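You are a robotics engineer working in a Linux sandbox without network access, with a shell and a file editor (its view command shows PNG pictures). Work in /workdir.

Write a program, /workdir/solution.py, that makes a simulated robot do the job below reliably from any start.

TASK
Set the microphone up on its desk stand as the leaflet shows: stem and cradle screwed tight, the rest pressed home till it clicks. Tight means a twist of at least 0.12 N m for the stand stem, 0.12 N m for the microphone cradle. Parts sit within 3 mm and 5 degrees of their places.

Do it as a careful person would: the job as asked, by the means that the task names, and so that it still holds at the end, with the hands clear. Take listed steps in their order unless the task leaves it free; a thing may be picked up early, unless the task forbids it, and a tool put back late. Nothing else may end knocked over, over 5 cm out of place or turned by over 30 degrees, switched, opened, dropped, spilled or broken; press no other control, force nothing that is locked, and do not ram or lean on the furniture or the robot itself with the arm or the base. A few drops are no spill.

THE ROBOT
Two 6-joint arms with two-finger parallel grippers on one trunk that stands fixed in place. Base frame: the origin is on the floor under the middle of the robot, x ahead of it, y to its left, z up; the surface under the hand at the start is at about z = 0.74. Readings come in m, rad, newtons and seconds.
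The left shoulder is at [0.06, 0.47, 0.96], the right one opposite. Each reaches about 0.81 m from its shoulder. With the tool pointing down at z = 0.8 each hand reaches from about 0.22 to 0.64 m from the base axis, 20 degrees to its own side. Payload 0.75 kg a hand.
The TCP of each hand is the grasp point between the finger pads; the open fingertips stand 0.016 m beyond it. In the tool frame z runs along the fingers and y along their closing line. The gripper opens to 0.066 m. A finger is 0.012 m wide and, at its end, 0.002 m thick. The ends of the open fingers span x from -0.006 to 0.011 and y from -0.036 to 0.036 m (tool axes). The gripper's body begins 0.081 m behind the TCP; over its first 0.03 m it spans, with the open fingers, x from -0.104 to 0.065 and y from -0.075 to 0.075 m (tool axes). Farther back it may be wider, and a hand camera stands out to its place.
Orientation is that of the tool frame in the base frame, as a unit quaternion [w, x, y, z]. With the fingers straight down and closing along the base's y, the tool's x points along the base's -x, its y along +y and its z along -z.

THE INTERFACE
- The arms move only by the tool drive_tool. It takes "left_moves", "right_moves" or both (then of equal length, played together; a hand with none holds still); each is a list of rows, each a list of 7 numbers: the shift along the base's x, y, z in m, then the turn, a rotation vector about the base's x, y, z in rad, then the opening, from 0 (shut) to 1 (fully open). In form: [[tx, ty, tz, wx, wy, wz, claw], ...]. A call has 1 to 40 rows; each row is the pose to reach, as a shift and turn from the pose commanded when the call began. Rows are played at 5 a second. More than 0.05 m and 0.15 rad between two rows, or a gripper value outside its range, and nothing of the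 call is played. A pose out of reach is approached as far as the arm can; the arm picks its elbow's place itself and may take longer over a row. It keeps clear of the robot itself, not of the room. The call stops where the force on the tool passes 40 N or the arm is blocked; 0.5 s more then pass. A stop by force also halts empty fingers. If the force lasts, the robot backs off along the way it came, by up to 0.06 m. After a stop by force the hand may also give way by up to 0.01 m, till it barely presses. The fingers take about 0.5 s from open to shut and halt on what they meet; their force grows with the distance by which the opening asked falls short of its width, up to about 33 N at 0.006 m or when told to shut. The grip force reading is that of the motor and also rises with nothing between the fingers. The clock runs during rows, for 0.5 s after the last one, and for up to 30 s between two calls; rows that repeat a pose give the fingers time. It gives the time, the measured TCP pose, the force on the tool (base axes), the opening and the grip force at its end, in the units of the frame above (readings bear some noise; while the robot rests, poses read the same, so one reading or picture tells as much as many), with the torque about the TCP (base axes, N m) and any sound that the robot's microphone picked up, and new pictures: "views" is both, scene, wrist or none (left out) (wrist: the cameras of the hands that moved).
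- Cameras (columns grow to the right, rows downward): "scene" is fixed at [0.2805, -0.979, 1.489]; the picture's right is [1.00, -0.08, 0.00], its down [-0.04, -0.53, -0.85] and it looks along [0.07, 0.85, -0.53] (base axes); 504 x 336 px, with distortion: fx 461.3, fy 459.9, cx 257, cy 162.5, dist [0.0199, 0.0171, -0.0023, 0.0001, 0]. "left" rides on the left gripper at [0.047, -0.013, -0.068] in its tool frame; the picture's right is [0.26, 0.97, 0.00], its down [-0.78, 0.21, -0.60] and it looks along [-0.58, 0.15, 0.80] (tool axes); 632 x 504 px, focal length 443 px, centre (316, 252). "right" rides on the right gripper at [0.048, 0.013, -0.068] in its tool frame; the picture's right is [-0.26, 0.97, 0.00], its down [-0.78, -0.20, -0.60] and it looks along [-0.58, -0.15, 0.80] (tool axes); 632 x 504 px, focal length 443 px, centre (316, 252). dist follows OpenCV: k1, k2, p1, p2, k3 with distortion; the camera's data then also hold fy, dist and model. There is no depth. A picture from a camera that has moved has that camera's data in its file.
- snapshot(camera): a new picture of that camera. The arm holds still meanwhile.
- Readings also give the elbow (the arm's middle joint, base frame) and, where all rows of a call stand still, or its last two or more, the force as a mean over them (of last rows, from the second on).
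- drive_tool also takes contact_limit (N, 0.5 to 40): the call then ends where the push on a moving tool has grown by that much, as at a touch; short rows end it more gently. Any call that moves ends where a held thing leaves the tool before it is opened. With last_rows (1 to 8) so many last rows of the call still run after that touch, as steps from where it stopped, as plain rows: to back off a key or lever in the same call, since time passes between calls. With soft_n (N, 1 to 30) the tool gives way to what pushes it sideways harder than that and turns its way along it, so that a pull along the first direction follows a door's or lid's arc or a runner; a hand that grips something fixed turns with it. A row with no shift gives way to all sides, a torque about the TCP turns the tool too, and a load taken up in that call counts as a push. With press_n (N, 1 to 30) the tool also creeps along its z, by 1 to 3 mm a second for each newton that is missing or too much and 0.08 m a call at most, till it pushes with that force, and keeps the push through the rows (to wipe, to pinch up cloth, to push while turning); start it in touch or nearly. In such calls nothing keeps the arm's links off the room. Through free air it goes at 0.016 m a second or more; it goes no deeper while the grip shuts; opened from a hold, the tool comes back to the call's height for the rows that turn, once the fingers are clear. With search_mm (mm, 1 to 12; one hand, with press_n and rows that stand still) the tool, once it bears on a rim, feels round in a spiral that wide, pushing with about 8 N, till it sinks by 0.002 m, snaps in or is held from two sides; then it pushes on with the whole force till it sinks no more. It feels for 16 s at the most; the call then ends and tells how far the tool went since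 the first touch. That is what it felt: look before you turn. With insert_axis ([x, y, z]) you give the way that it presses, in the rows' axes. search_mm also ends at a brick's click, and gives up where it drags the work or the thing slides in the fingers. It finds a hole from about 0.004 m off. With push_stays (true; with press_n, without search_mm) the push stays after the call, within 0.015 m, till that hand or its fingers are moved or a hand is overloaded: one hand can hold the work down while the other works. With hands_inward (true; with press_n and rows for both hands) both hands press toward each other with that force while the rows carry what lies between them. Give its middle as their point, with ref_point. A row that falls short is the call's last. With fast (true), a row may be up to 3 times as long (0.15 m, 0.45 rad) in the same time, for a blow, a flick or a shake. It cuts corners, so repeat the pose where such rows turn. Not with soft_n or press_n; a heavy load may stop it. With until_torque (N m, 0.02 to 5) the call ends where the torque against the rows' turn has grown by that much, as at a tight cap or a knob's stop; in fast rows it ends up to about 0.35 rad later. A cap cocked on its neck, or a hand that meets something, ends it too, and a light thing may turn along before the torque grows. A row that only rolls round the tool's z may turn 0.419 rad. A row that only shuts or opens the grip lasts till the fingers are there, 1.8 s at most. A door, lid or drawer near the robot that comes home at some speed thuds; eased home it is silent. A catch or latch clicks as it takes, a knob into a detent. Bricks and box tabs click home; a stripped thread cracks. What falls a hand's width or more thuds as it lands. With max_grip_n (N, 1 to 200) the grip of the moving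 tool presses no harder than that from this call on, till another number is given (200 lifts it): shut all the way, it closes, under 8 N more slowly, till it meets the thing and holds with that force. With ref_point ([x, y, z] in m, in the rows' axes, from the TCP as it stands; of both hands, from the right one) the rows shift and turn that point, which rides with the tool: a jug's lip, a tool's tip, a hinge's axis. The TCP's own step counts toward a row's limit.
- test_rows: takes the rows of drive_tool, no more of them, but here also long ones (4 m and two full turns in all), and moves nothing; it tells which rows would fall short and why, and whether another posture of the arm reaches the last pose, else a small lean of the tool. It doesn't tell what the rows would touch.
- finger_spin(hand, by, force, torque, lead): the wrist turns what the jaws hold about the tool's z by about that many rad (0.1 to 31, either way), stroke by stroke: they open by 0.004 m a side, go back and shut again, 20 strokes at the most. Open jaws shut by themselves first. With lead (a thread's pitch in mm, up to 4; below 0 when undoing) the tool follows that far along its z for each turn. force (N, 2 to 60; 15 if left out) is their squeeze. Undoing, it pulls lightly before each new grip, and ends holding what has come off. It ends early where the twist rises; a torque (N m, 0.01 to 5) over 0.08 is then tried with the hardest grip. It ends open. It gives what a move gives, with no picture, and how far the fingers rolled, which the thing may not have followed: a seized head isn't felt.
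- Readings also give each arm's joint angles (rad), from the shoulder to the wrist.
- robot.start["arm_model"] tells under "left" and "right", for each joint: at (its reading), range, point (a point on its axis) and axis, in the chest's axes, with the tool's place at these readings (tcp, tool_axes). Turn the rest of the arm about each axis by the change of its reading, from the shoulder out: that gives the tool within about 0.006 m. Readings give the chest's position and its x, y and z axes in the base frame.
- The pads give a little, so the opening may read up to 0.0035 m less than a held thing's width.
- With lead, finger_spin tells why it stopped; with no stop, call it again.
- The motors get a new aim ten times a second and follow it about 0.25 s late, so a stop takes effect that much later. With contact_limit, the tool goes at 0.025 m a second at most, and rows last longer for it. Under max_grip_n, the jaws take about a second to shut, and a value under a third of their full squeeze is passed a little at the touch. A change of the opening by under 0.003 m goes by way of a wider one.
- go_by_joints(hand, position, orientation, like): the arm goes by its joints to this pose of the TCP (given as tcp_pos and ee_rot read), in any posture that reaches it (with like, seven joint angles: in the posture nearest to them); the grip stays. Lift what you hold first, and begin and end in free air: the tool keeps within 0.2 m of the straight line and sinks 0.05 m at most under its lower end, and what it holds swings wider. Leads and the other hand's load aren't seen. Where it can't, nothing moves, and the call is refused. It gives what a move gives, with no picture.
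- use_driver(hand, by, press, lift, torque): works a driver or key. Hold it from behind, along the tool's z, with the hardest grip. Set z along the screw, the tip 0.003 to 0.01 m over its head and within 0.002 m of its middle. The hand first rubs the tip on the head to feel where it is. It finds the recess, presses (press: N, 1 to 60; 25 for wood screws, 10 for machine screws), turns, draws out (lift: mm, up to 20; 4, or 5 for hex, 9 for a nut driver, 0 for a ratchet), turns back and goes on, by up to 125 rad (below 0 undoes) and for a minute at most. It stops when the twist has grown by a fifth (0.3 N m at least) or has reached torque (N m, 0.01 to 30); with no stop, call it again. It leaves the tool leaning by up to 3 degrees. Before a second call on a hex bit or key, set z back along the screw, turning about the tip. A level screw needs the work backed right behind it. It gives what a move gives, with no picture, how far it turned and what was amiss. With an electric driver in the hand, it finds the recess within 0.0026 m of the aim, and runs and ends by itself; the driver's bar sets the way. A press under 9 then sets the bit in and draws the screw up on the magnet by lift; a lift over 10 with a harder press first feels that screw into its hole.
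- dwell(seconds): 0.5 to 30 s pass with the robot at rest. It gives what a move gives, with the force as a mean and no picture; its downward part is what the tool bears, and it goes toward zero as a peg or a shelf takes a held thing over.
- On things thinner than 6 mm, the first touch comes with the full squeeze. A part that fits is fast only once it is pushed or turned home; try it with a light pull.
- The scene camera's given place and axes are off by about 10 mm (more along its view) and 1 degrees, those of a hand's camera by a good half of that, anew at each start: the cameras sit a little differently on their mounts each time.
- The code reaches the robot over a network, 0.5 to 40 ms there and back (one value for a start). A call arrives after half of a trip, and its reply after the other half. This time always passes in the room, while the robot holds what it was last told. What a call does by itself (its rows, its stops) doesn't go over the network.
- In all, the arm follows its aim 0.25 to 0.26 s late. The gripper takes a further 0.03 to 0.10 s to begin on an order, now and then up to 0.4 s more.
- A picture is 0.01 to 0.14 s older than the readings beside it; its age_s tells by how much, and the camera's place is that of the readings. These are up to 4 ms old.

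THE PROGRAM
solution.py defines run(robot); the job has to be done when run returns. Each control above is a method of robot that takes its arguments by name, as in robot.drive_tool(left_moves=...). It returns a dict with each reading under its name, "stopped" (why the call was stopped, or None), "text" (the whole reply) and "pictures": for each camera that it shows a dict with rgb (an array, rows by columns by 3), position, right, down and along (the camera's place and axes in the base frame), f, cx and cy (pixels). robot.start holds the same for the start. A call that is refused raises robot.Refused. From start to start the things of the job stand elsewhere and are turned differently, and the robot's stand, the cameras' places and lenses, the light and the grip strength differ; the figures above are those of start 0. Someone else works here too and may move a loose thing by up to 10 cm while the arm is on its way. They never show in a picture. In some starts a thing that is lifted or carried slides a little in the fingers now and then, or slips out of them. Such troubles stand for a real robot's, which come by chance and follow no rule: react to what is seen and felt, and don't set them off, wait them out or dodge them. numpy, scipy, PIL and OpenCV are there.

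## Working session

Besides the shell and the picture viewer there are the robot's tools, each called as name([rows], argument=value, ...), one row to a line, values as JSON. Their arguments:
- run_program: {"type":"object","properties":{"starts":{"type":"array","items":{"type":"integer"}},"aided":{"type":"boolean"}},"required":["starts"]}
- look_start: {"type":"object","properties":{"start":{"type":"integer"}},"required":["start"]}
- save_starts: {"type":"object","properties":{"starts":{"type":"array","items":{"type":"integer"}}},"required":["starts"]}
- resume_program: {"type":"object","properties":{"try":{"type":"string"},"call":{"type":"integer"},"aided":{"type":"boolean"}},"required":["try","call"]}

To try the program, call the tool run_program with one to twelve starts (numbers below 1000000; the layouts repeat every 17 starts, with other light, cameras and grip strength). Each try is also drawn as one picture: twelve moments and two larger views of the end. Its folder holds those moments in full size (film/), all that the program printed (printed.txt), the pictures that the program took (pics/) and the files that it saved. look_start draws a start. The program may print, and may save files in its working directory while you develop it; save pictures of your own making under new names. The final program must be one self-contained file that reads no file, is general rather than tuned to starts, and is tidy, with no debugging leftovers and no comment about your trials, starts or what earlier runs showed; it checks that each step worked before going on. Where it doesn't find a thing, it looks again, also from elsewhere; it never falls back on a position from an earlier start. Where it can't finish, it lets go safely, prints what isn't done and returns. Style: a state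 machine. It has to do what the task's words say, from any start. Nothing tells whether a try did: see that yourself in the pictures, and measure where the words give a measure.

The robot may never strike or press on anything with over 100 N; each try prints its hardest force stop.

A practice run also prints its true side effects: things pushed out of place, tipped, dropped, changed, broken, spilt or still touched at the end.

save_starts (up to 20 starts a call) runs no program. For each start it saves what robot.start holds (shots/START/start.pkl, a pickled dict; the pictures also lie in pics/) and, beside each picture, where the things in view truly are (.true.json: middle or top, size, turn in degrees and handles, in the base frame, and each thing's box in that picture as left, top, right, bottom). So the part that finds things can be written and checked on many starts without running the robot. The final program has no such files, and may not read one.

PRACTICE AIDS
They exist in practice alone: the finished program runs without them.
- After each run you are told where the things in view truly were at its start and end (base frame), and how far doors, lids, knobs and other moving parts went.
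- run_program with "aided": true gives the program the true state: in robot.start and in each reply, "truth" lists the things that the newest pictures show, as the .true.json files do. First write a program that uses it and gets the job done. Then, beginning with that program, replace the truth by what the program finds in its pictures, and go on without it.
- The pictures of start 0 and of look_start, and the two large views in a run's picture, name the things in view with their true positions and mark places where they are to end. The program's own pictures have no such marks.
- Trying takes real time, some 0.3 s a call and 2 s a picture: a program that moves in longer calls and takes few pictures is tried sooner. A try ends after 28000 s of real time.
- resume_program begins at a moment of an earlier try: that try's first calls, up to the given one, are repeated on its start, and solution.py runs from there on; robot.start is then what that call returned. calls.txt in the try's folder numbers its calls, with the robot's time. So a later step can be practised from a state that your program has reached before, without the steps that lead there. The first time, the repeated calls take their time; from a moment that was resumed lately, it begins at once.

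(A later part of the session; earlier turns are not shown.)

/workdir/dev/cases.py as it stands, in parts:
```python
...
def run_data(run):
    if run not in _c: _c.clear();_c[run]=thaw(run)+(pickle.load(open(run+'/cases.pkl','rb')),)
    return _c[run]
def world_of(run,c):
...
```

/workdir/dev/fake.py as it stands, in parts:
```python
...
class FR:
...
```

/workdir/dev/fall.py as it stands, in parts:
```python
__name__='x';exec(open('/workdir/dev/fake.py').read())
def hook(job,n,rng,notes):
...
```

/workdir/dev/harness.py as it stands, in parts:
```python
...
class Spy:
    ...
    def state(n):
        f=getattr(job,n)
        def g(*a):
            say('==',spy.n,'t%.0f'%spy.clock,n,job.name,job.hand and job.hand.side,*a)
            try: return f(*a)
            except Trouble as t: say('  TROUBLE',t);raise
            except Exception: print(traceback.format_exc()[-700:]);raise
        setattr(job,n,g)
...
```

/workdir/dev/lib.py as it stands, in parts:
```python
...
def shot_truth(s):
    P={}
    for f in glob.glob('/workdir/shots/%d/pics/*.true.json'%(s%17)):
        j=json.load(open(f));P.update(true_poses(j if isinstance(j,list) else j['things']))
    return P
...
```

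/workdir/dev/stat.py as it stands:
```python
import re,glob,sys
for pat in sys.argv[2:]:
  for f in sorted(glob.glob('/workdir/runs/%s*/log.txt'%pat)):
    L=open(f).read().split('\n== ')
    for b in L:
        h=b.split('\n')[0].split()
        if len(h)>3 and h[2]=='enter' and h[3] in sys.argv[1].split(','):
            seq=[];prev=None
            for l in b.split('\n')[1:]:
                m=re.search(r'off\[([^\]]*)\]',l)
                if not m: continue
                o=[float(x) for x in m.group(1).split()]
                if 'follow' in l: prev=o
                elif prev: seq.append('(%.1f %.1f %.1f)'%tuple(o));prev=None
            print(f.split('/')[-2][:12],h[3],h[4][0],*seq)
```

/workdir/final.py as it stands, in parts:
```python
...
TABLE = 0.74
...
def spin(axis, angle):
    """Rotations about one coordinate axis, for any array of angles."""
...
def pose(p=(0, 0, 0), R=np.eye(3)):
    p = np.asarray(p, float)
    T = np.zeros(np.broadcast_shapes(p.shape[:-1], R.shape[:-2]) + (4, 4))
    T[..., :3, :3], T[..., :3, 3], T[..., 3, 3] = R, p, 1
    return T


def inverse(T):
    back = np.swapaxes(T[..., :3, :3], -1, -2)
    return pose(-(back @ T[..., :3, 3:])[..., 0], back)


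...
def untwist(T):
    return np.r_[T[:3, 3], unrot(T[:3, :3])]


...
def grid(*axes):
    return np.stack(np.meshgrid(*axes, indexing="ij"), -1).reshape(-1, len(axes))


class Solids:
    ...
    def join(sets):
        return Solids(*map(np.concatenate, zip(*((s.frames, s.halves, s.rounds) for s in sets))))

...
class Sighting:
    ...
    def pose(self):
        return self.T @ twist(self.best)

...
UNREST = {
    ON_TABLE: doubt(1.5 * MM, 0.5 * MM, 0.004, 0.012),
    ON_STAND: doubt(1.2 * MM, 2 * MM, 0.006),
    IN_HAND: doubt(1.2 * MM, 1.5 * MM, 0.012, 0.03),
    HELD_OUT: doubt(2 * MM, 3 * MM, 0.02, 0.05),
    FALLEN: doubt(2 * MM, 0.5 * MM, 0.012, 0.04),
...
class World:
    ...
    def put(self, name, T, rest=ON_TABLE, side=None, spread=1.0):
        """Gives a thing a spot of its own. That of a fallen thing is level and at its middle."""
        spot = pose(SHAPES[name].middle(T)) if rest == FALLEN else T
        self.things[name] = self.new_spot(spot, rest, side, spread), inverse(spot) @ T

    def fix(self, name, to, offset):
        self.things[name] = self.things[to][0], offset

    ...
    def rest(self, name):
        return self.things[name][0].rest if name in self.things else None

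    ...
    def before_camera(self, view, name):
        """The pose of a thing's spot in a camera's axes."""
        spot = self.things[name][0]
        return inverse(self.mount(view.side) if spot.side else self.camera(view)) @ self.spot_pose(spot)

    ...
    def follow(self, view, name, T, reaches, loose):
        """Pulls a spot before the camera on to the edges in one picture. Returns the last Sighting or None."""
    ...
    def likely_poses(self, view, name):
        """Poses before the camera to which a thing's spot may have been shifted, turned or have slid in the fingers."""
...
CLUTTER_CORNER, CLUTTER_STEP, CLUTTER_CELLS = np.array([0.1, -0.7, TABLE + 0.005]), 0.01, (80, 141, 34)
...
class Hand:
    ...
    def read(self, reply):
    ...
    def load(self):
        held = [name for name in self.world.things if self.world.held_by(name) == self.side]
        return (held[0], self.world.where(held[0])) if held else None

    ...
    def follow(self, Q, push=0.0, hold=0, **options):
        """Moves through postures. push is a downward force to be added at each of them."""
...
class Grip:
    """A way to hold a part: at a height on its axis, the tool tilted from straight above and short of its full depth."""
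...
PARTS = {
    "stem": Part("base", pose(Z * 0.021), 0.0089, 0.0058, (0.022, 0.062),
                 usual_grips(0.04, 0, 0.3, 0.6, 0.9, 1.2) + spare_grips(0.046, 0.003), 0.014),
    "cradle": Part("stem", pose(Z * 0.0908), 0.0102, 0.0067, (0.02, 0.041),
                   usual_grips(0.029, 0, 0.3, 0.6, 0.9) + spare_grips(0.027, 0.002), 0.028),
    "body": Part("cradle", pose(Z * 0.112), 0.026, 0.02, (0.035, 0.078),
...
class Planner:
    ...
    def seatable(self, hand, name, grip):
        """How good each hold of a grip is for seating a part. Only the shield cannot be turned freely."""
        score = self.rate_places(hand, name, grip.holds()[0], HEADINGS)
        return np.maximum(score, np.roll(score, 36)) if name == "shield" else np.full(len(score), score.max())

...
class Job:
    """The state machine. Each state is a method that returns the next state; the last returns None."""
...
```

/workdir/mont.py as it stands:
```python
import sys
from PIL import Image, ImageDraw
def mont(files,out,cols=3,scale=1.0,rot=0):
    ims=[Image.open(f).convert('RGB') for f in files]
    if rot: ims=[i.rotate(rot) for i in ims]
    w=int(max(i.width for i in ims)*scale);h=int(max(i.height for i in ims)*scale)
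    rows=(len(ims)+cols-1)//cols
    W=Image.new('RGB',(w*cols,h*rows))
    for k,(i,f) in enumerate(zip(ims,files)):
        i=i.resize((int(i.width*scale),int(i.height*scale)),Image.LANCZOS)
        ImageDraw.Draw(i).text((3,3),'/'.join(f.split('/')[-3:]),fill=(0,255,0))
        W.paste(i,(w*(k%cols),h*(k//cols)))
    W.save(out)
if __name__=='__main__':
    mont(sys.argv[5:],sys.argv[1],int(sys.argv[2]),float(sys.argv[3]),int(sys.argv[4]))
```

```bash
cd /workdir && python - <<'F'
import pickle,numpy as np
d=pickle.load(open('runs/044_start34/state.pkl','rb'));T=d['things']['base'];print(T[:3,3],np.degrees(np.arctan2(T[1,0],T[0,0])))
F
python mont.py /tmp/a.jpg 3 1 0 runs/044_start34/ov/{078,080,081,083,111,112}.jpg
```

```text
[0.4388675  0.03416022 0.73975806] -91.94275919545821
```

View /tmp/a.jpg

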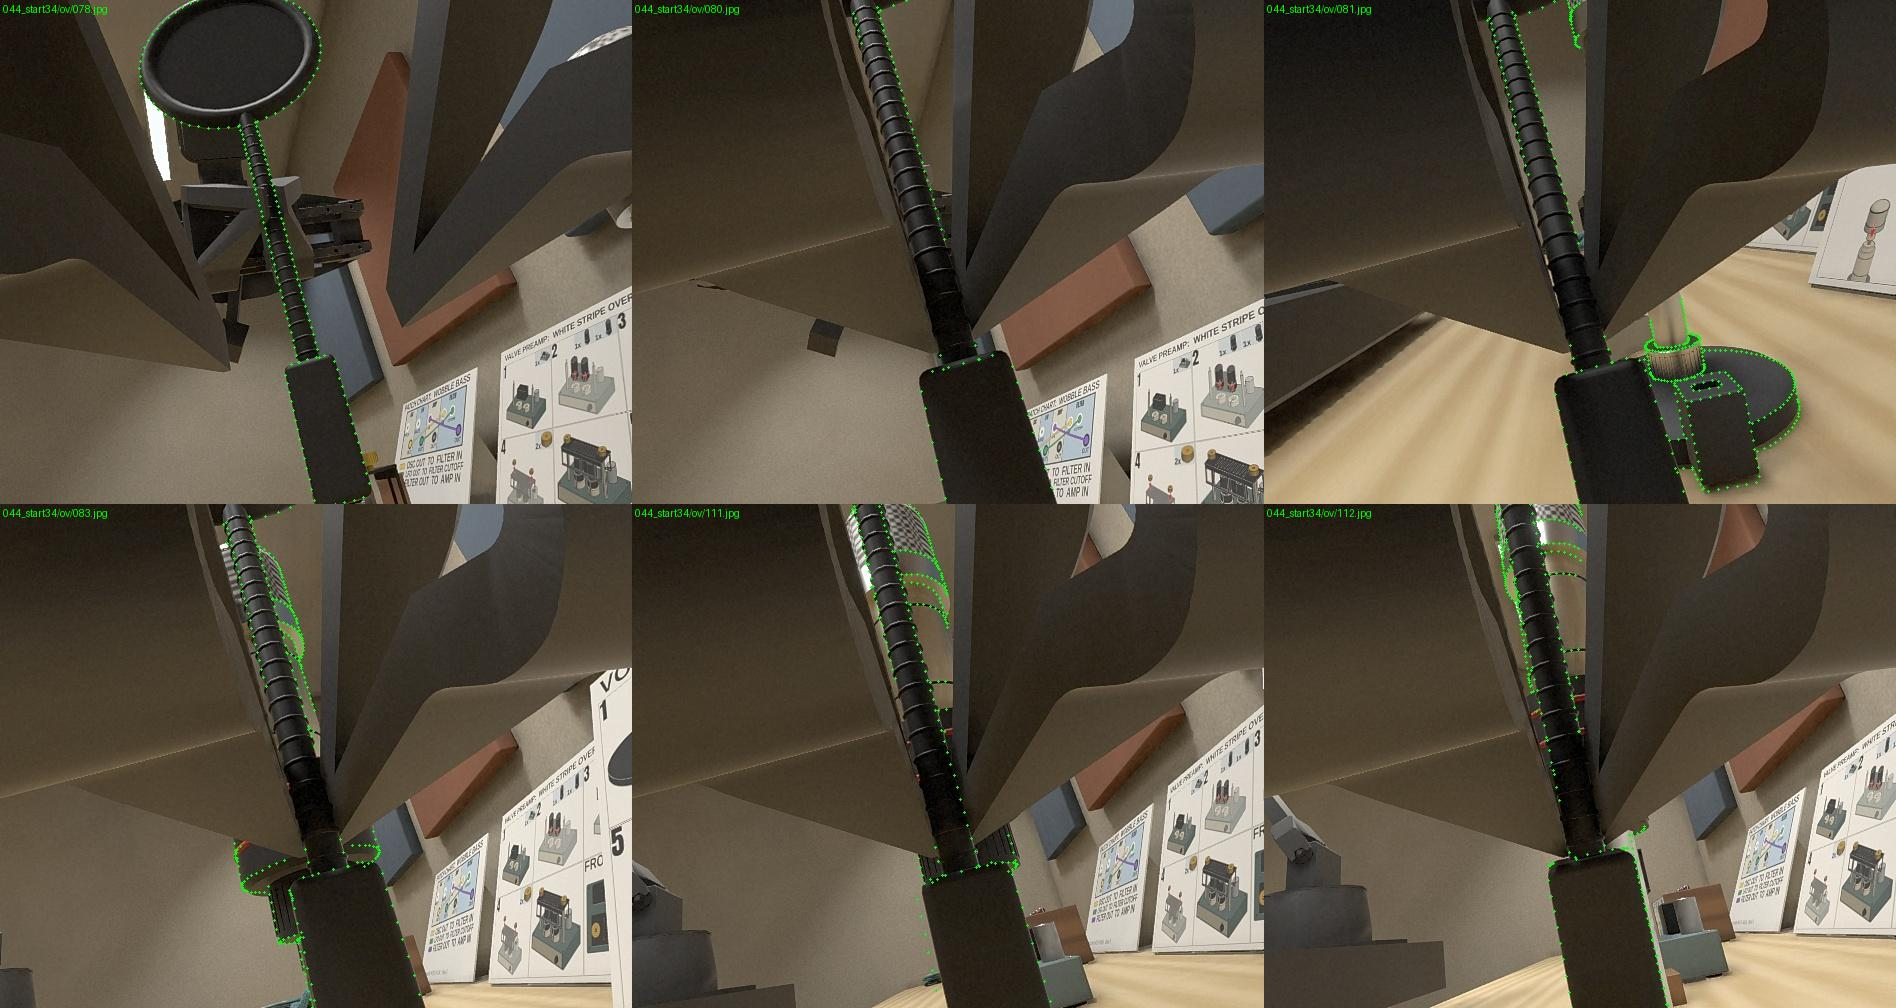

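```bash
cd /workdir && export OMP_NUM_THREADS=1 OPENBLAS_NUM_THREADS=1; python dev/replay.py '044_start34' 2>&1 | tail -3; cat > dev/d3.py <<'F'
# candidates for views of a run: d3.py run name k0 k1
exec(open('/workdir/dev/cases.py').read())
run='/workdir/runs/'+sys.argv[1];V,d,C=run_data(run);n=sys.argv[2]
for c in C:
    if c['name']!=n or not int(sys.argv[3])<=c['k']<=int(sys.argv[4]): continue
    w,v=world_of(run,c);E=w.before_camera(v,n);loose=UNREST[w.rest(n)]
    R=sorted(filter(None,(w.follow(v,n,T,(12,7),loose) for T in w.likely_poses(v,n))),key=lambda s:-s.support)[:3]
    F=[s for s in (w.follow(v,n,T,(7,5,3),loose) for T in [E]+[s.pose for s in R]) if s]
    print(c['k'],*['| %.0f q%.2f/%d %s%s'%(s.support,s.quality,s.count,(untwist(inverse(E)@s.pose)[:3]*1e3).round().astype(int),np.degrees(untwist(inverse(E)@s.pose)[3:]).round().astype(int)) for s in F])
F
python dev/d3.py 044_start34 shield 78 112
```

```text
/workdir/runs/044_start34 624 624 154
78 | 1 q0.10/168 [ 0 -1  1][ 0  0 -1] | 73 q0.56/160 [4 3 5][ 0  0 -2] | 71 q0.54/160 [4 3 5][ 0  0 -3] | 71 q0.54/160 [4 3 5][ 0  0 -3]
79 | 43 q0.48/113 [0 0 0][0 0 0] | 43 q0.48/114 [1 0 0][0 0 0] | 35 q0.40/115 [1 0 3][ 0 -1  0] | 42 q0.48/113 [0 0 0][0 0 0]
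80 | 26 q0.51/64 [1 0 0][0 0 0] | 26 q0.52/62 [1 0 0][0 0 1] | 26 q0.52/63 [1 0 0][0 0 2] | 26 q0.51/63 [1 0 0][0 0 2]
81 | 29 q0.50/72 [0 0 0][0 0 1] | 36 q0.54/82 [ 0 -1 -1][-1 -1  3] | 25 q0.46/69 [ 0  0 -1][0 0 2] | 21 q0.39/72 [0 0 0][0 0 1]
82 | 30 q0.47/82 [1 0 0][0 0 1] | 34 q0.51/83 [1 0 0][0 0 1] | 32 q0.49/83 [-1  0  0][0 0 2] | 21 q0.38/76 [1 0 0][0 0 1]
83 | 34 q0.50/85 [0 0 0][0 0 1] | 24 q0.37/92 [ 6 -1  0][-1 -7  2] | 34 q0.50/85 [0 0 0][0 0 1] | 34 q0.50/84 [0 0 0][0 0 1]
84 | 31 q0.47/84 [0 0 0][0 0 0] | 25 q0.36/93 [ 5 -1  0][-1 -7  1] | 22 q0.33/96 [5 0 3][-1 -6  1] | 24 q0.39/81 [0 0 3][ 0 -1  1]
85 | 34 q0.50/84 [0 0 0][0 0 0] | 25 q0.37/92 [ 5 -1  0][-1 -7  1] | 29 q0.46/81 [2 0 0][0 0 1] | 34 q0.50/84 [0 0 0][0 0 0]
86 | 31 q0.47/83 [0 0 0][0 0 0] | 24 q0.41/76 [0 0 0][0 0 1] | 21 q0.44/61 [-8  1  1][1 7 3] | 22 q0.34/93 [ 6 -1  0][-1 -7  1]
87 | 30 q0.47/80 [0 0 0][0 0 0] | 29 q0.47/79 [-2  0  0][0 1 1] | 25 q0.41/80 [2 0 0][0 0 0] | 26 q0.39/92 [ 5 -1  0][-1 -6  1]
88 | 24 q0.43/74 [0 0 0][ 0  0 -1] | 26 q0.46/72 [0 0 0][ 0  0 -1] | 18 q0.39/64 [-8  1  1][1 7 2] | 27 q0.46/73 [1 0 0][ 0  0 -1]
89 | 25 q0.41/81 [0 1 0][0 0 0] | 31 q0.51/77 [-2  1  0][0 1 0] | 27 q0.48/70 [-8  0  1][0 7 3] | 29 q0.47/79 [-1  1  0][0 1 0]
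90 | 20 q0.38/72 [0 0 0][0 0 0] | 23 q0.42/72 [-1  0  1][0 0 0] | 18 q0.33/76 [ 1 -1  0][-1 -1  1] | 24 q0.52/57 [-2  0  0][0 1 0]
91 | 21 q0.39/70 [0 0 0][0 0 0] | 27 q0.52/65 [-2  0  0][0 2 0] | 21 q0.43/64 [0 0 0][0 1 0] | 24 q0.43/72 [ 2 -1 -1][ 0  1 -1]
92 | 18 q0.36/69 [0 0 0][0 0 0] | 23 q0.50/59 [-2  0  0][0 2 0] | 22 q0.43/66 [2 0 0][ 0  0 -1] | 23 q0.43/70 [-1  0 -1][0 0 0]
93 | 20 q0.38/70 [0 0 0][0 0 0] | 26 q0.50/64 [-1  0  1][0 2 0] | 22 q0.41/69 [0 0 1][0 0 0] | 20 q0.38/72 [1 0 1][0 0 0]
94 | 18 q0.37/68 [-1  0  0][0 0 0] | 21 q0.34/88 [5 0 0][ 0 -6  0] | 20 q0.35/81 [ 9 -1 -1][ 0 -6 -1] | 19 q0.32/86 [ 8 -1  6][ 0 -7 -1]
95 | 20 q0.40/69 [0 0 0][ 0  0 -1] | 23 q0.38/82 [ 0 -1  1][-1  0  0] | 23 q0.39/79 [ 0 -1  1][-1  1  0] | 23 q0.38/85 [-1 -1  1][-1  0  1]
96 | 22 q0.39/76 [0 0 0][0 0 0] | 21 q0.46/58 [-8  1  1][0 7 0] | 22 q0.45/64 [-1  0  0][0 1 0] | 26 q0.39/88 [6 0 0][ 0 -7  0]
97 | 20 q0.38/71 [0 0 0][0 0 0] | 26 q0.52/62 [-8  0  1][0 7 0] | 21 q0.44/62 [-8  0  5][0 7 1] | 23 q0.43/70 [-2  0  0][0 1 0]
98 | 22 q0.40/75 [0 0 0][0 0 0] | 25 q0.43/77 [ 2 -1 -1][ 0  1 -1] | 27 q0.51/66 [-8  0  1][0 7 1] | 27 q0.46/73 [-2  0  0][0 2 0]
99 | 21 q0.38/77 [0 0 0][0 0 0] | 27 q0.50/67 [-7  0  1][0 7 1] | 25 q0.44/74 [-2  0  0][0 2 0] | 21 q0.38/76 [0 0 2][0 1 0]
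100 | 20 q0.37/74 [0 0 0][0 0 0] | 24 q0.48/64 [-8  0  1][0 7 1] | 24 q0.43/73 [-3  0  0][0 1 0] | 23 q0.46/64 [-8  0  4][0 8 1]
101 | 21 q0.38/75 [0 0 0][0 0 0] | 27 q0.51/66 [-7  0  1][0 7 0] | 24 q0.47/66 [-8  0  4][0 8 1] | 24 q0.42/74 [-2  0  0][ 0  2 -1]
102 | 20 q0.37/76 [1 0 0][0 0 0] | 26 q0.49/66 [-9  0  2][0 7 1] | 25 q0.47/67 [-9  0  5][0 7 2] | 19 q0.40/65 [-11   0   1][0 8 2]
103 | 22 q0.40/74 [1 0 0][0 1 0] | 29 q0.47/78 [-3  0  0][0 1 0] | 24 q0.44/69 [-11   0   0][0 6 3] | 22 q0.40/71 [1 0 1][ 0  1 -1]
104 | 25 q0.41/82 [0 0 0][ 0  0 -1] | 29 q0.46/79 [0 0 0][0 1 0] | 29 q0.51/70 [-9  0  5][0 7 2] | 27 q0.49/69 [-10   0   2][0 7 1]
105 | 22 q0.38/80 [1 0 0][0 1 0] | 27 q0.49/70 [-10   0   4][0 7 2] | 28 q0.49/72 [-10   0   0][0 7 3] | 23 q0.42/74 [1 0 2][ 0  1 -1]
106 | 25 q0.40/82 [0 0 0][ 0  0 -1] | 26 q0.46/71 [-9  0  2][0 7 2] | 22 q0.41/70 [-9  0  5][0 7 1] | 23 q0.41/73 [-9  0 -5][0 7 2]
107 | 28 q0.44/82 [0 0 0][ 0  0 -1] | 31 q0.48/80 [0 0 0][ 0  1 -1] | 26 q0.47/69 [-9  0  2][0 7 1] | 28 q0.47/75 [-2  0  1][ 0  1 -1]
108 | 23 q0.39/81 [0 0 0][0 0 0] | 25 q0.46/69 [-10   0   5][0 7 2] | 25 q0.46/68 [-10   0   1][0 7 2] | 22 q0.43/68 [-12   0   4][0 8 2]
109 | 23 q0.38/83 [0 0 0][ 0  0 -1] | 26 q0.45/73 [-9  0  0][0 7 2] | 27 q0.43/82 [2 0 0][0 0 3] | 26 q0.47/69 [-11   0   1][0 8 2]
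110 | 27 q0.44/81 [0 0 0][ 0  0 -1] | 27 q0.44/79 [-1  0  0][ 0  1 -1] | 24 q0.44/71 [-10   0   5][0 7 2] | 26 q0.47/71 [-10   0   2][0 7 1]
111 | 19 q0.34/81 [0 0 0][0 0 0] | 28 q0.49/72 [-13   0   1][0 8 1] | 26 q0.46/70 [-13   0   4][0 8 2] | 28 q0.50/71 [-11   0   6][0 7 2]
112 | 5 q0.16/91 [0 0 0][0 0 0] | 28 q0.49/71 [-20  -3   7][-3 14  0] | 23 q0.42/70 [-27  -3   3][-3 20  0] | 27 q0.51/65 [-26  -3   8][-3 21  1]
```

```bash
cd /workdir && python dev/stat.py shield 044 | cut -c1-200; python dev/stat.py stem,cradle,body,grille 044 | awk 'NF>6' | cut -c1-200; grep -h -B6 -A12 "TROUBLE" runs/044_start39/log.txt | cut -c1-200; grep -c hand_over runs/044*/log.txt | tr '\n' ' '
```

```text
044_start32 shield r (0.4 -0.3 4.2)
044_start33 shield r (-0.3 -0.3 5.3)
044_start34 shield r (-0.8 1.0 14.4) (0.1 0.7 14.3) (-1.9 1.7 14.3) (-0.7 1.9 13.0) (-0.4 1.0 13.0) (-0.4 1.2 14.0) (0.9 0.0 14.1) (0.4 0.9 13.4)
044_start34 shield r (-1.1 -0.5 13.4) (-1.3 -2.1 5.5)
044_start35 shield r (0.1 -0.5 5.1)
044_start36 shield r (-0.1 -0.8 3.1)
044_start37 shield r (0.7 -1.2 3.6)
044_start38 shield r (-0.5 -0.1 4.4)
044_start39 shield r (-0.3 0.4 3.9)
044_start40 shield r (-2.9 0.9 11.9) (-0.5 2.3 15.2) (0.1 -0.1 6.1)
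044_start41 shield r (-0.0 0.3 2.9)
== 279 t524 check cradle right
  v54 c284 r base q0.72/191 d[ 2.3  0.3 -0.2][ 0.1  0.1 -2.1] cradle q0.45/174 d[-0.6 -1.9  1.8][ 0.  -0.2  0. ] off[-0.7 -0.9  2.6] l0.1
  shows cradle 2 0.44 [ 0.442 -0.132  0.833] 0.0
  shows grille 2 0.42 [ 0.308 -0.228  0.74 ] 0.0
  shows body 2 0.28 [ 0.332 -0.007  0.74 ] 0.0
  shows shield 2 0.63 [ 0.584 -0.039  0.74 ] 0.0
  TROUBLE the cradle is not in its place
== 284 t533 recover cradle right
== 288 t539 screw cradle right
  v56 c292 r cradle q0.44/194 d[ 0.9 -0.4 -2.5][0.1 0.2 0. ]
     roll 0.05 q6 -1.46 tw 0.020 Fz 1.6
  v57 c296 r cradle q0.51/187 d[-0.1 -0.2  0.1][-0.1  0.   0. ] base q0.63/141 d[-0.1 -0.1  0.2][-0.1  0.1  0. ] off[-0.  -0.1  0.1] l0.1
     grip w0.0424
     roll 0.05 q6 -1.45 tw 0.338 Fz 14.1
     roll 0.05 q6 -1.43 tw 0.585 Fz 16.7
== 304 t562 check cradle right
  v58 c309 r base q0.50/337 d[-0.1  0.5 -0.3][ 0.   0.  -0.5] cradle q0.58/226 d[ 0.5  0.3 -0.7][0. 0. 0.] off[-0.1 -0.1 -0.3] l0.0
  shows cradle 2 0.57 [ 0.443 -0.133  0.831] 0.0
  shows grille 2 0.4 [ 0.308 -0.228  0.74 ] 0.0
runs/044_start32/log.txt:1 runs/044_start33/log.txt:1 runs/044_start34/log.txt:1 runs/044_start35/log.txt:1 runs/044_start36/log.txt:1 runs/044_start37/log.txt:1 runs/044_start38/log.txt:1 runs/044_start39/log.txt:0 runs/044_start40/log.txt:1 runs/044_start41/log.txt:1 
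```

```bash
cd /workdir && export OMP_NUM_THREADS=1 OPENBLAS_NUM_THREADS=1; rm runs/044_start38/state.pkl; (python dev/replay.py '044_start3[2357]' 2>&1 | tail -4 & python dev/replay.py '044_start3[69]' '044_start4*' 2>&1 | tail -4; wait); grep -h "roll 0.05" runs/044*/log.txt runs/043*/log.txt -A1 | grep -B1 "^==" | grep roll | awk '{print $6}' | sort -n | tr '\n' ' '
```

```text
/workdir/runs/044_start36 440 440 94
/workdir/runs/044_start39 420 420 104
/workdir/runs/044_start40 426 487 87
/workdir/runs/044_start41 450 450 105
/workdir/runs/044_start32 432 432 101
/workdir/runs/044_start33 462 462 106
/workdir/runs/044_start35 435 435 103
/workdir/runs/044_start37 450 450 109
0.209 0.210 0.213 0.298 0.321 0.344 0.358 0.378 0.385 0.395 0.423 0.432 0.451 0.464 0.480 0.488 0.491 0.505 0.506 0.507 0.521 0.541 0.567 0.585 0.607 0.611 0.621 0.624 0.625 0.683 0.702 0.712 0.717 
```

```bash
cd /workdir && cat > /tmp/g.py <<'F'
import sys;sys.argv=['x'];__name__='m'
exec(open('/workdir/dev/fake.py').read())
job=Job(FR());w=job.world;pl=job.planner
c=CLUTTER_CORNER+CLUTTER_STEP*grid(*map(np.arange,CLUTTER_CELLS));taken=((c[:,0]>.72)&(c[:,2]<TABLE+.18)).reshape(CLUTTER_CELLS)
job.room.clutter=(ndimage.distance_transform_edt(~taken)-ndimage.distance_transform_edt(taken))*CLUTTER_STEP
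for L in (0,2,3,4,6,15):
  for dy in (-.2,0,.2):
    P=shot_truth(L);w.things={};w.put('base',P['base']@pose(R=spin(2,dy)))
    for n in('stem','cradle','body','grille'): w.fix(n,'base',PARTS[n].seat)
    out=[]
    for h in job.hands.values():
      for tilt in (1.0,1.1,1.25,1.4):
        s=pl.seatable(h,'shield',Grip(.048,tilt,0))[[0,18]]
        if s.max()>0: out.append('%s%.2f %s'%(h.side[0],tilt,np.maximum(s,0).round(1)))
    print(L,P['base'][:2,3].round(2),dy,*out)
F
python /tmp/g.py
```

```text
0 [0.44 0.03] -0.2 r1.00 [1.1 0.1] r1.10 [1.2 0.2] r1.25 [1.2 0.3] r1.40 [0.3 0. ] l1.00 [0.  0.1] l1.10 [0.  0.2] l1.25 [0.  0.3]
0 [0.44 0.03] 0 r1.00 [1.1 0.1] r1.10 [1.1 0.2] r1.25 [1.1 0.3] r1.40 [0.3 0. ] l1.00 [0.  0.1] l1.10 [0.  0.2] l1.25 [0.  0.3]
0 [0.44 0.03] 0.2 r1.00 [1.1 0.1] r1.10 [1.1 0.2] r1.25 [0.9 0.4] r1.40 [0.3 0. ] l1.00 [0.  0.1]
2 [0.49 0.08] -0.2 r1.00 [1.1 0.1] r1.10 [1.1 0. ] r1.25 [1.1 0. ] r1.40 [0.3 0. ] l1.00 [0.  0.1] l1.10 [0.  0.2] l1.25 [0.  0.4] l1.40 [0.  0.3]
2 [0.49 0.08] 0 r1.00 [0.9 0.1] r1.10 [0.8 0.2] r1.25 [0.7 0.3] r1.40 [0.3 0.1] l1.00 [0.  0.1] l1.10 [0.  0.2] l1.25 [0.  0.3] l1.40 [0.  0.3]
2 [0.49 0.08] 0.2 r1.00 [0.3 0.1] r1.10 [0.2 0.2] r1.25 [0.  0.3] r1.40 [0.  0.3] l1.00 [0.  0.1] l1.10 [0.  0.2] l1.25 [0.  0.3]
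3 [ 0.49 -0.07] -0.2 r1.00 [1.1 0.1] r1.10 [1.1 0.2] r1.25 [1.2 0.3] r1.40 [0.3 0.3]
3 [ 0.49 -0.07] 0 r1.00 [1.1 0.2] r1.10 [1.1 0.2] r1.25 [1.1 0.4] r1.40 [0.3 0.3]
3 [ 0.49 -0.07] 0.2 r1.00 [1.1 0.2] r1.10 [1.1 0.3] r1.25 [0.8 0.4] r1.40 [0.2 0.3]
4 [ 0.44 -0.12] -0.2 r1.00 [1.1 0.1] r1.10 [1.2 0.2] r1.25 [1.2 0.4] r1.40 [0.3 0. ]
4 [ 0.44 -0.12] 0 r1.00 [1.1 0.2] r1.10 [1.  0.3] r1.25 [1.1 0.4] r1.40 [0.3 0. ]
4 [ 0.44 -0.12] 0.2 r1.00 [1.1 0.2] r1.10 [1.1 0.3] r1.25 [1.  0.4] r1.40 [0.2 0. ]
6 [ 0.44 -0.02] -0.2 r1.00 [1.2 0.1] r1.10 [1.2 0.2] r1.25 [1.2 0.3] r1.40 [0.3 0. ] l1.00 [0.  0.1] l1.10 [0.  0.2] l1.25 [0.  0.3]
6 [ 0.44 -0.02] 0 r1.00 [1.1 0.1] r1.10 [1.1 0.2] r1.25 [1.1 0.4] r1.40 [0.3 0. ]
6 [ 0.44 -0.02] 0.2 r1.00 [1.1 0.2] r1.10 [1.1 0.3] r1.25 [1.1 0.4] r1.40 [0.3 0. ]
15 [ 0.49 -0.02] -0.2 r1.00 [1.1 0.1] r1.10 [1.1 0.2] r1.25 [1.2 0.3] r1.40 [0.3 0.3] l1.00 [0.  0.1] l1.10 [0.  0.2] l1.25 [0.  0.1]
15 [ 0.49 -0.02] 0 r1.00 [1.1 0.1] r1.10 [1.1 0.2] r1.25 [1.1 0.4] r1.40 [0.3 0.3]
15 [ 0.49 -0.02] 0.2 r1.00 [1.  0.2] r1.10 [0.9 0.3] r1.25 [0.6 0.4] r1.40 [0.2 0.3]
```

```bash
cd /workdir && python - <<'F'
import re,glob
for f in sorted(glob.glob('runs/04[34]*/log.txt')):
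    for b in open(f).read().split('\n== '):
        h=b.split('\n')[0].split()
        if len(h)>3 and h[2]=='screw':
            last=b.split('grip w')[-1]
            r=re.findall(r'roll ([\d.]+) q6 (\S+) tw (\S+)',last)
            print(f[5:8],f[14:16],h[3][:4],' '.join('%s%d'%('' if x[0]=='0.05' else 'L',float(x[2])*100) for x in r[-14:]),'| dq',' '.join('%d'%round((float(b_[1])-float(a[1]))*100) for a,b_ in zip(r[-7:],r[-6:])) if len(r)>6 else '')
F
```

```text
043 23 stem  | dq 
043 23 stem L0 | dq 
043 23 stem L7 | dq 
043 23 stem L-19 15 18 15 23 21 29 26 27 35 30 21 | dq 5 5 5 4 7 5
043 23 crad L-19 16 23 17 21 19 24 23 25 42 | dq 5 5 4 6 4 3
043 27 stem L-15 17 16 20 24 24 28 30 52 | dq 5 4 5 5 5 2
043 27 crad L-14 15 20 19 19 26 16 26 56 | dq 5 4 6 5 5 1
043 28 stem L-18 20 18 25 23 25 36 35 | dq 4 5 5 5 5 4
043 28 crad L-11 19 20 21 26 21 23 62 | dq 5 4 5 5 5 2
043 29 stem L-19 20 19 19 24 23 18 24 35 43 | dq 5 5 6 4 4 4
043 29 crad L-16 14 20 22 22 25 38 71 | dq 4 5 5 5 3 2
043 30 stem L3 | dq 
043 30 stem L-27 11 40 46 | dq 
043 30 crad L-22 18 22 22 27 24 62 | dq 0 5 5 5 5 1
043 31 stem L-10 18 16 20 25 20 20 30 50 | dq 5 5 5 5 4 3
043 31 crad L-25 15 25 24 23 62 | dq 
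044 32 stem 13 14 17 26 24 25 24 16 7 8 18 26 37 45 | dq 6 5 3 5 4 4
044 32 crad L-16 17 19 19 25 23 20 43 61 | dq 5 5 4 6 3 3
044 33 stem L-22 15 24 25 26 28 22 18 1 9 19 33 39 | dq 5 7 4 4 4 4
044 33 crad L-18 16 18 23 25 27 22 50 | dq 5 4 5 6 4 3
044 34 stem L-14 21 26 22 19 17 30 27 26 20 | dq 5 5 4 6 5 6
044 34 crad L-13 19 19 19 22 22 24 48 | dq 5 5 4 5 6 2
044 35 stem L-14 14 15 18 21 24 24 24 29 30 26 21 | dq 5 6 4 5 6 5
044 35 crad L-14 17 22 20 24 27 38 60 | dq 5 5 5 4 4 3
044 36 stem L-15 18 15 24 25 22 27 48 | dq 4 5 4 5 6 3
044 36 crad L-19 14 16 15 25 27 22 32 54 | dq 5 5 4 5 5 3
044 37 stem L-15 24 25 15 24 24 32 34 | dq 5 5 5 5 4 6
044 37 crad L-19 22 21 26 25 37 71 | dq 1 5 4 5 5 1
044 38 stem L-15 14 23 23 18 29 38 | dq 1 5 4 5 4 5
044 38 crad L-20 17 19 24 40 70 | dq 
044 39 stem L-16 20 20 25 24 21 27 30 29 | dq 5 5 6 4 4 6
044 39 crad L-16 16 19 18 20 27 38 68 | dq 6 4 5 5 3 3
044 39 crad 33 58 | dq 
044 40 stem 18 15 18 -2 14 29 33 10 5 18 29 12 26 32 | dq 5 4 4 7 3 5
044 40 crad L-17 14 17 18 24 23 25 24 12 38 37 | dq 5 4 6 6 2 5
044 41 stem L-8 36 49 | dq 
044 41 crad L-17 24 22 21 26 26 50 | dq 0 5 5 4 5 3
```

```bash
cd /workdir && python - <<'F'
import re,glob
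for f in sorted(glob.glob('runs/04[34]*/log.txt')):
    for b in open(f).read().split('\n== '):
        h=b.split('\n')[0].split()
        if len(h)>3 and h[2]=='screw':
            r=re.findall(r'roll ([\d.]+) q6 (\S+) tw (\S+)',b);r=[x for x in r if float(x[0])>.6 and float(x[1])>-1]
            if r: print(f[14:16],h[3][:1],' '.join('%d'%(float(x[2])*100) for x in r[:-1]),'last %s at %s'%(r[-1][2],r[-1][1]),end=' || ')
F
grep -m3 -A1 "torque" runs/044_start41/log.txt | cut -c1-250;  python - <<'F'
import pickle
d=pickle.load(open('/workdir/runs/044_start41/state.pkl','rb'))
for n,k,r in d['log']:
    if r.get('stopped'): print(r['text'][:700]);break
F
```

```text
23 s 5 last 0.000 at 1.44 || 23 s  last 0.079 at 1.44 || 23 s 2 6 8 6 3 last -0.192 at 0.21 || 23 c 1 2 4 3 4 5 4 2 last -0.192 at -0.18 || 27 s 1 5 3 -1 4 5 2 4 last -0.151 at -0.01 || 27 c 4 1 8 0 3 8 3 1 last -0.143 at -0.33 || 28 s 1 8 11 7 7 9 1 7 last -0.187 at 1.10 || 28 c 5 5 2 7 7 3 10 6 last -0.118 at 0.94 || 29 s 1 3 1 3 1 5 3 2 last -0.194 at 0.16 || 29 c 0 4 0 0 3 0 7 3 last -0.163 at -0.30 || 30 s 4 7 last 0.039 at 1.44 || 30 s 6 5 3 4 4 -8 last -0.271 at -0.87 || 30 c 3 3 5 0 1 0 0 4 last -0.226 at 0.35 || 31 s 4 0 0 3 3 8 5 5 last -0.103 at -0.13 || 31 c 3 0 0 0 5 0 1 1 last -0.252 at -0.24 || 32 s 8 3 6 3 9 6 9 4 last -0.146 at 0.05 || 32 c 7 3 8 3 3 5 5 6 last -0.165 at -0.35 || 33 s 5 1 5 4 2 3 7 7 5 last -0.222 at 0.61 || 33 c 2 3 3 2 5 5 5 7 last -0.185 at 1.85 || 34 s 1 5 5 6 1 5 7 1 last -0.140 at -0.17 || 34 c 4 5 4 6 6 3 2 2 last -0.130 at -0.24 || 35 s 4 6 5 5 2 1 5 6 last -0.149 at 0.37 || 35 c 3 1 5 2 2 2 7 2 last -0.141 at 0.54 || 36 s 4 6 3 0 6 0 3 1 last -0.156 at -0.63 || 36 c 5 4 1 3 4 5 2 4 last -0.190 at -0.21 || 37 s 1 2 6 0 3 -1 4 0 last -0.159 at -0.28 || 37 c 1 2 3 2 3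 7 1 2 5 last -0.014 at -0.31 || 38 s 5 7 1 6 6 9 7 9 last -0.157 at -0.28 || 38 c 1 5 3 6 5 6 3 1 last -0.203 at -0.20 || 39 s 3 5 5 0 5 3 8 -1 last -0.166 at -0.20 || 39 c 2 5 1 7 5 7 0 7 last -0.163 at -0.51 || 40 s 8 4 2 5 3 6 8 7 -2 last -0.188 at -0.95 || 40 c 7 4 3 1 4 8 4 6 last -0.173 at -0.33 || 41 s 3 0 5 0 4 5 8 3 -12 last -0.087 at -0.43 || 41 c 4 8 2 0 5 0 8 3 last -0.175 at 0.85 ||   ! 157 stopped in row 15 (right hand): the torque grew by the amount asked; the commanded pose is now the measured one None
     roll 2.90 q6 0.94 tw -0.127 Fz 1.7
--
  ! 182 stopped in row 3 (right hand): the torque grew by the amount asked; the commanded pose is now the measured one None
     roll 2.90 q6 -0.43 tw -0.087 Fz 1.3
--
  ! 309 stopped in row 13 (right hand): the torque grew by the amount asked; the commanded pose is now the measured one None
     roll 2.90 q6 0.85 tw -0.175 Fz 5.6
clock: 287.4
left_tcp_pos: [0.2595, 0.4777, 1.1082]
left_ee_rot: [0.092, 0.42, 0.902, -0.031]
left_wrist_force: [-0.4, 0.1, 0.0]
left_wrist_torque: [-0.02, 0.0, 0.0]
left_gripper_width: 0.0659
left_finger_force: 0.0
left_joint angles: [-0.197, -0.595, 0.0, 1.957, 0.159, 1.665, -1.045]
left_elbow: [-0.0562, 0.4471, 1.2421]
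right_tcp_pos: [0.4316, -0.0249, 0.7795]
right_ee_rot: [0.024, 0.016, 1.0, -0.011]
right_wrist_force: [6.1, 7.8, 1.7]
right_wrist_torque: [-0.22, 0.12, -0.14]
right_gripper_width: 0.0273
right_finger_force: 33.1
right_joint angles: [0.894, 1.037, 0.0, 0.812, -0.054, 1.281, 0.939]
right_elbow: [0.241, -0.245, 1.0611]
right joints allow a turn about the tool's z of: [2.094, -
```

```bash
cd /workdir && python - <<'F'
import re,glob,collections
E=collections.defaultdict(list);P=collections.defaultdict(list)
for f in sorted(glob.glob('runs/04[34]*/log.txt')):
    for b in open(f).read().split('\n== '):
        h=b.split('\n')[0].split()
        if len(h)>3 and h[2]=='enter' and 'TROUBLE' not in b:
            last=re.split(r'\n  v\d+ ',b)[-2]
            E[h[3]].append(max([float(x) for x in re.findall(r'follow F([\d.]+)',last)] or [-1]))
        if len(h)>3 and h[2]=='press':
            r=re.findall(r'follow F([\d.]+) Fz (\S+) off\[([^\]]*)',b)
            if r: P[h[3]].append('%g/%.0f/%.1f'%(max(float(x[0]) for x in r),max(float(x[1]) for x in r),float(r[-1][2].split()[2])))
for k in E: print(k,E[k])
for k in P: print(k,*P[k])
F
```

```text
stem [4.2, 4.2, 4.2, 4.2, 4.2, 4.2, 4.2, 4.2, 4.2, 4.2, 4.2, 4.2, 4.2, 4.2, 4.2, 4.2]
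cradle [4.2, 4.2, 4.2, 4.2, 4.2, 4.2, 4.2, 4.2, 4.2, 4.2, 4.2, 4.2, 4.2, 4.2, 4.2, 4.2]
body [0.2, 0.2, 2.2, 0.2, 0.2, 2.2, 0.2, 0.2, 0.2, 0.2, 0.2, 0.2, 2.2, 0.2, 0.2, 0.2]
grille [0.2, 0.2, 0.2, 0.2, 0.2, 0.2, 0.2, 0.2, 0.2, 0.2, 0.2, 0.2, 0.2, 0.2, 0.2, 0.2]
shield [0.2, 0.2, 2.2, 0.2, 0.2, 0.2, 0.2, 0.2, 2.2, 0.2, 0.2, 0.2, 2.2, 0.2, 2.2, 0.2]
body 0.2/3/-0.7 0.2/3/-0.2 0.2/7/-1.0 0.2/6/-1.0 0.2/6/-0.5 2.2/5/-1.2 2.2/9/-0.6 2.2/7/-0.7 2.2/6/-0.5 0.2/7/-0.8 0.2/6/-0.9 2.2/10/-0.9 0.2/4/-0.4 0.2/10/-1.0 2.2/10/-0.3 0.2/5/-0.9
grille 2.2/6/-1.2 0.2/7/-1.4 2.2/9/-0.4 0.2/6/-1.3 0.2/7/-1.1 0.2/5/-0.7 2.2/4/-1.1 0.2/6/-0.5 0.2/6/-0.8 2.2/9/-1.6 2.2/5/-1.2 2.2/8/-0.9 0.2/7/-1.3 2.2/10/-1.5 2.2/5/-0.8 2.2/7/-1.6
shield 0.2/6/-1.0 0.2/4/-1.3 0.2/7/-0.8 0.2/7/-0.5 0.2/5/-1.6 0.2/7/-0.6 0.2/7/-0.6 0.2/8/-0.4 18.2/38/-5.6 0.2/7/-1.2 0.2/8/-1.3 0.2/8/-1.7 0.2/9/-0.9 0.2/11/-1.4 0.2/8/-0.4 0.2/8/-0.9
```

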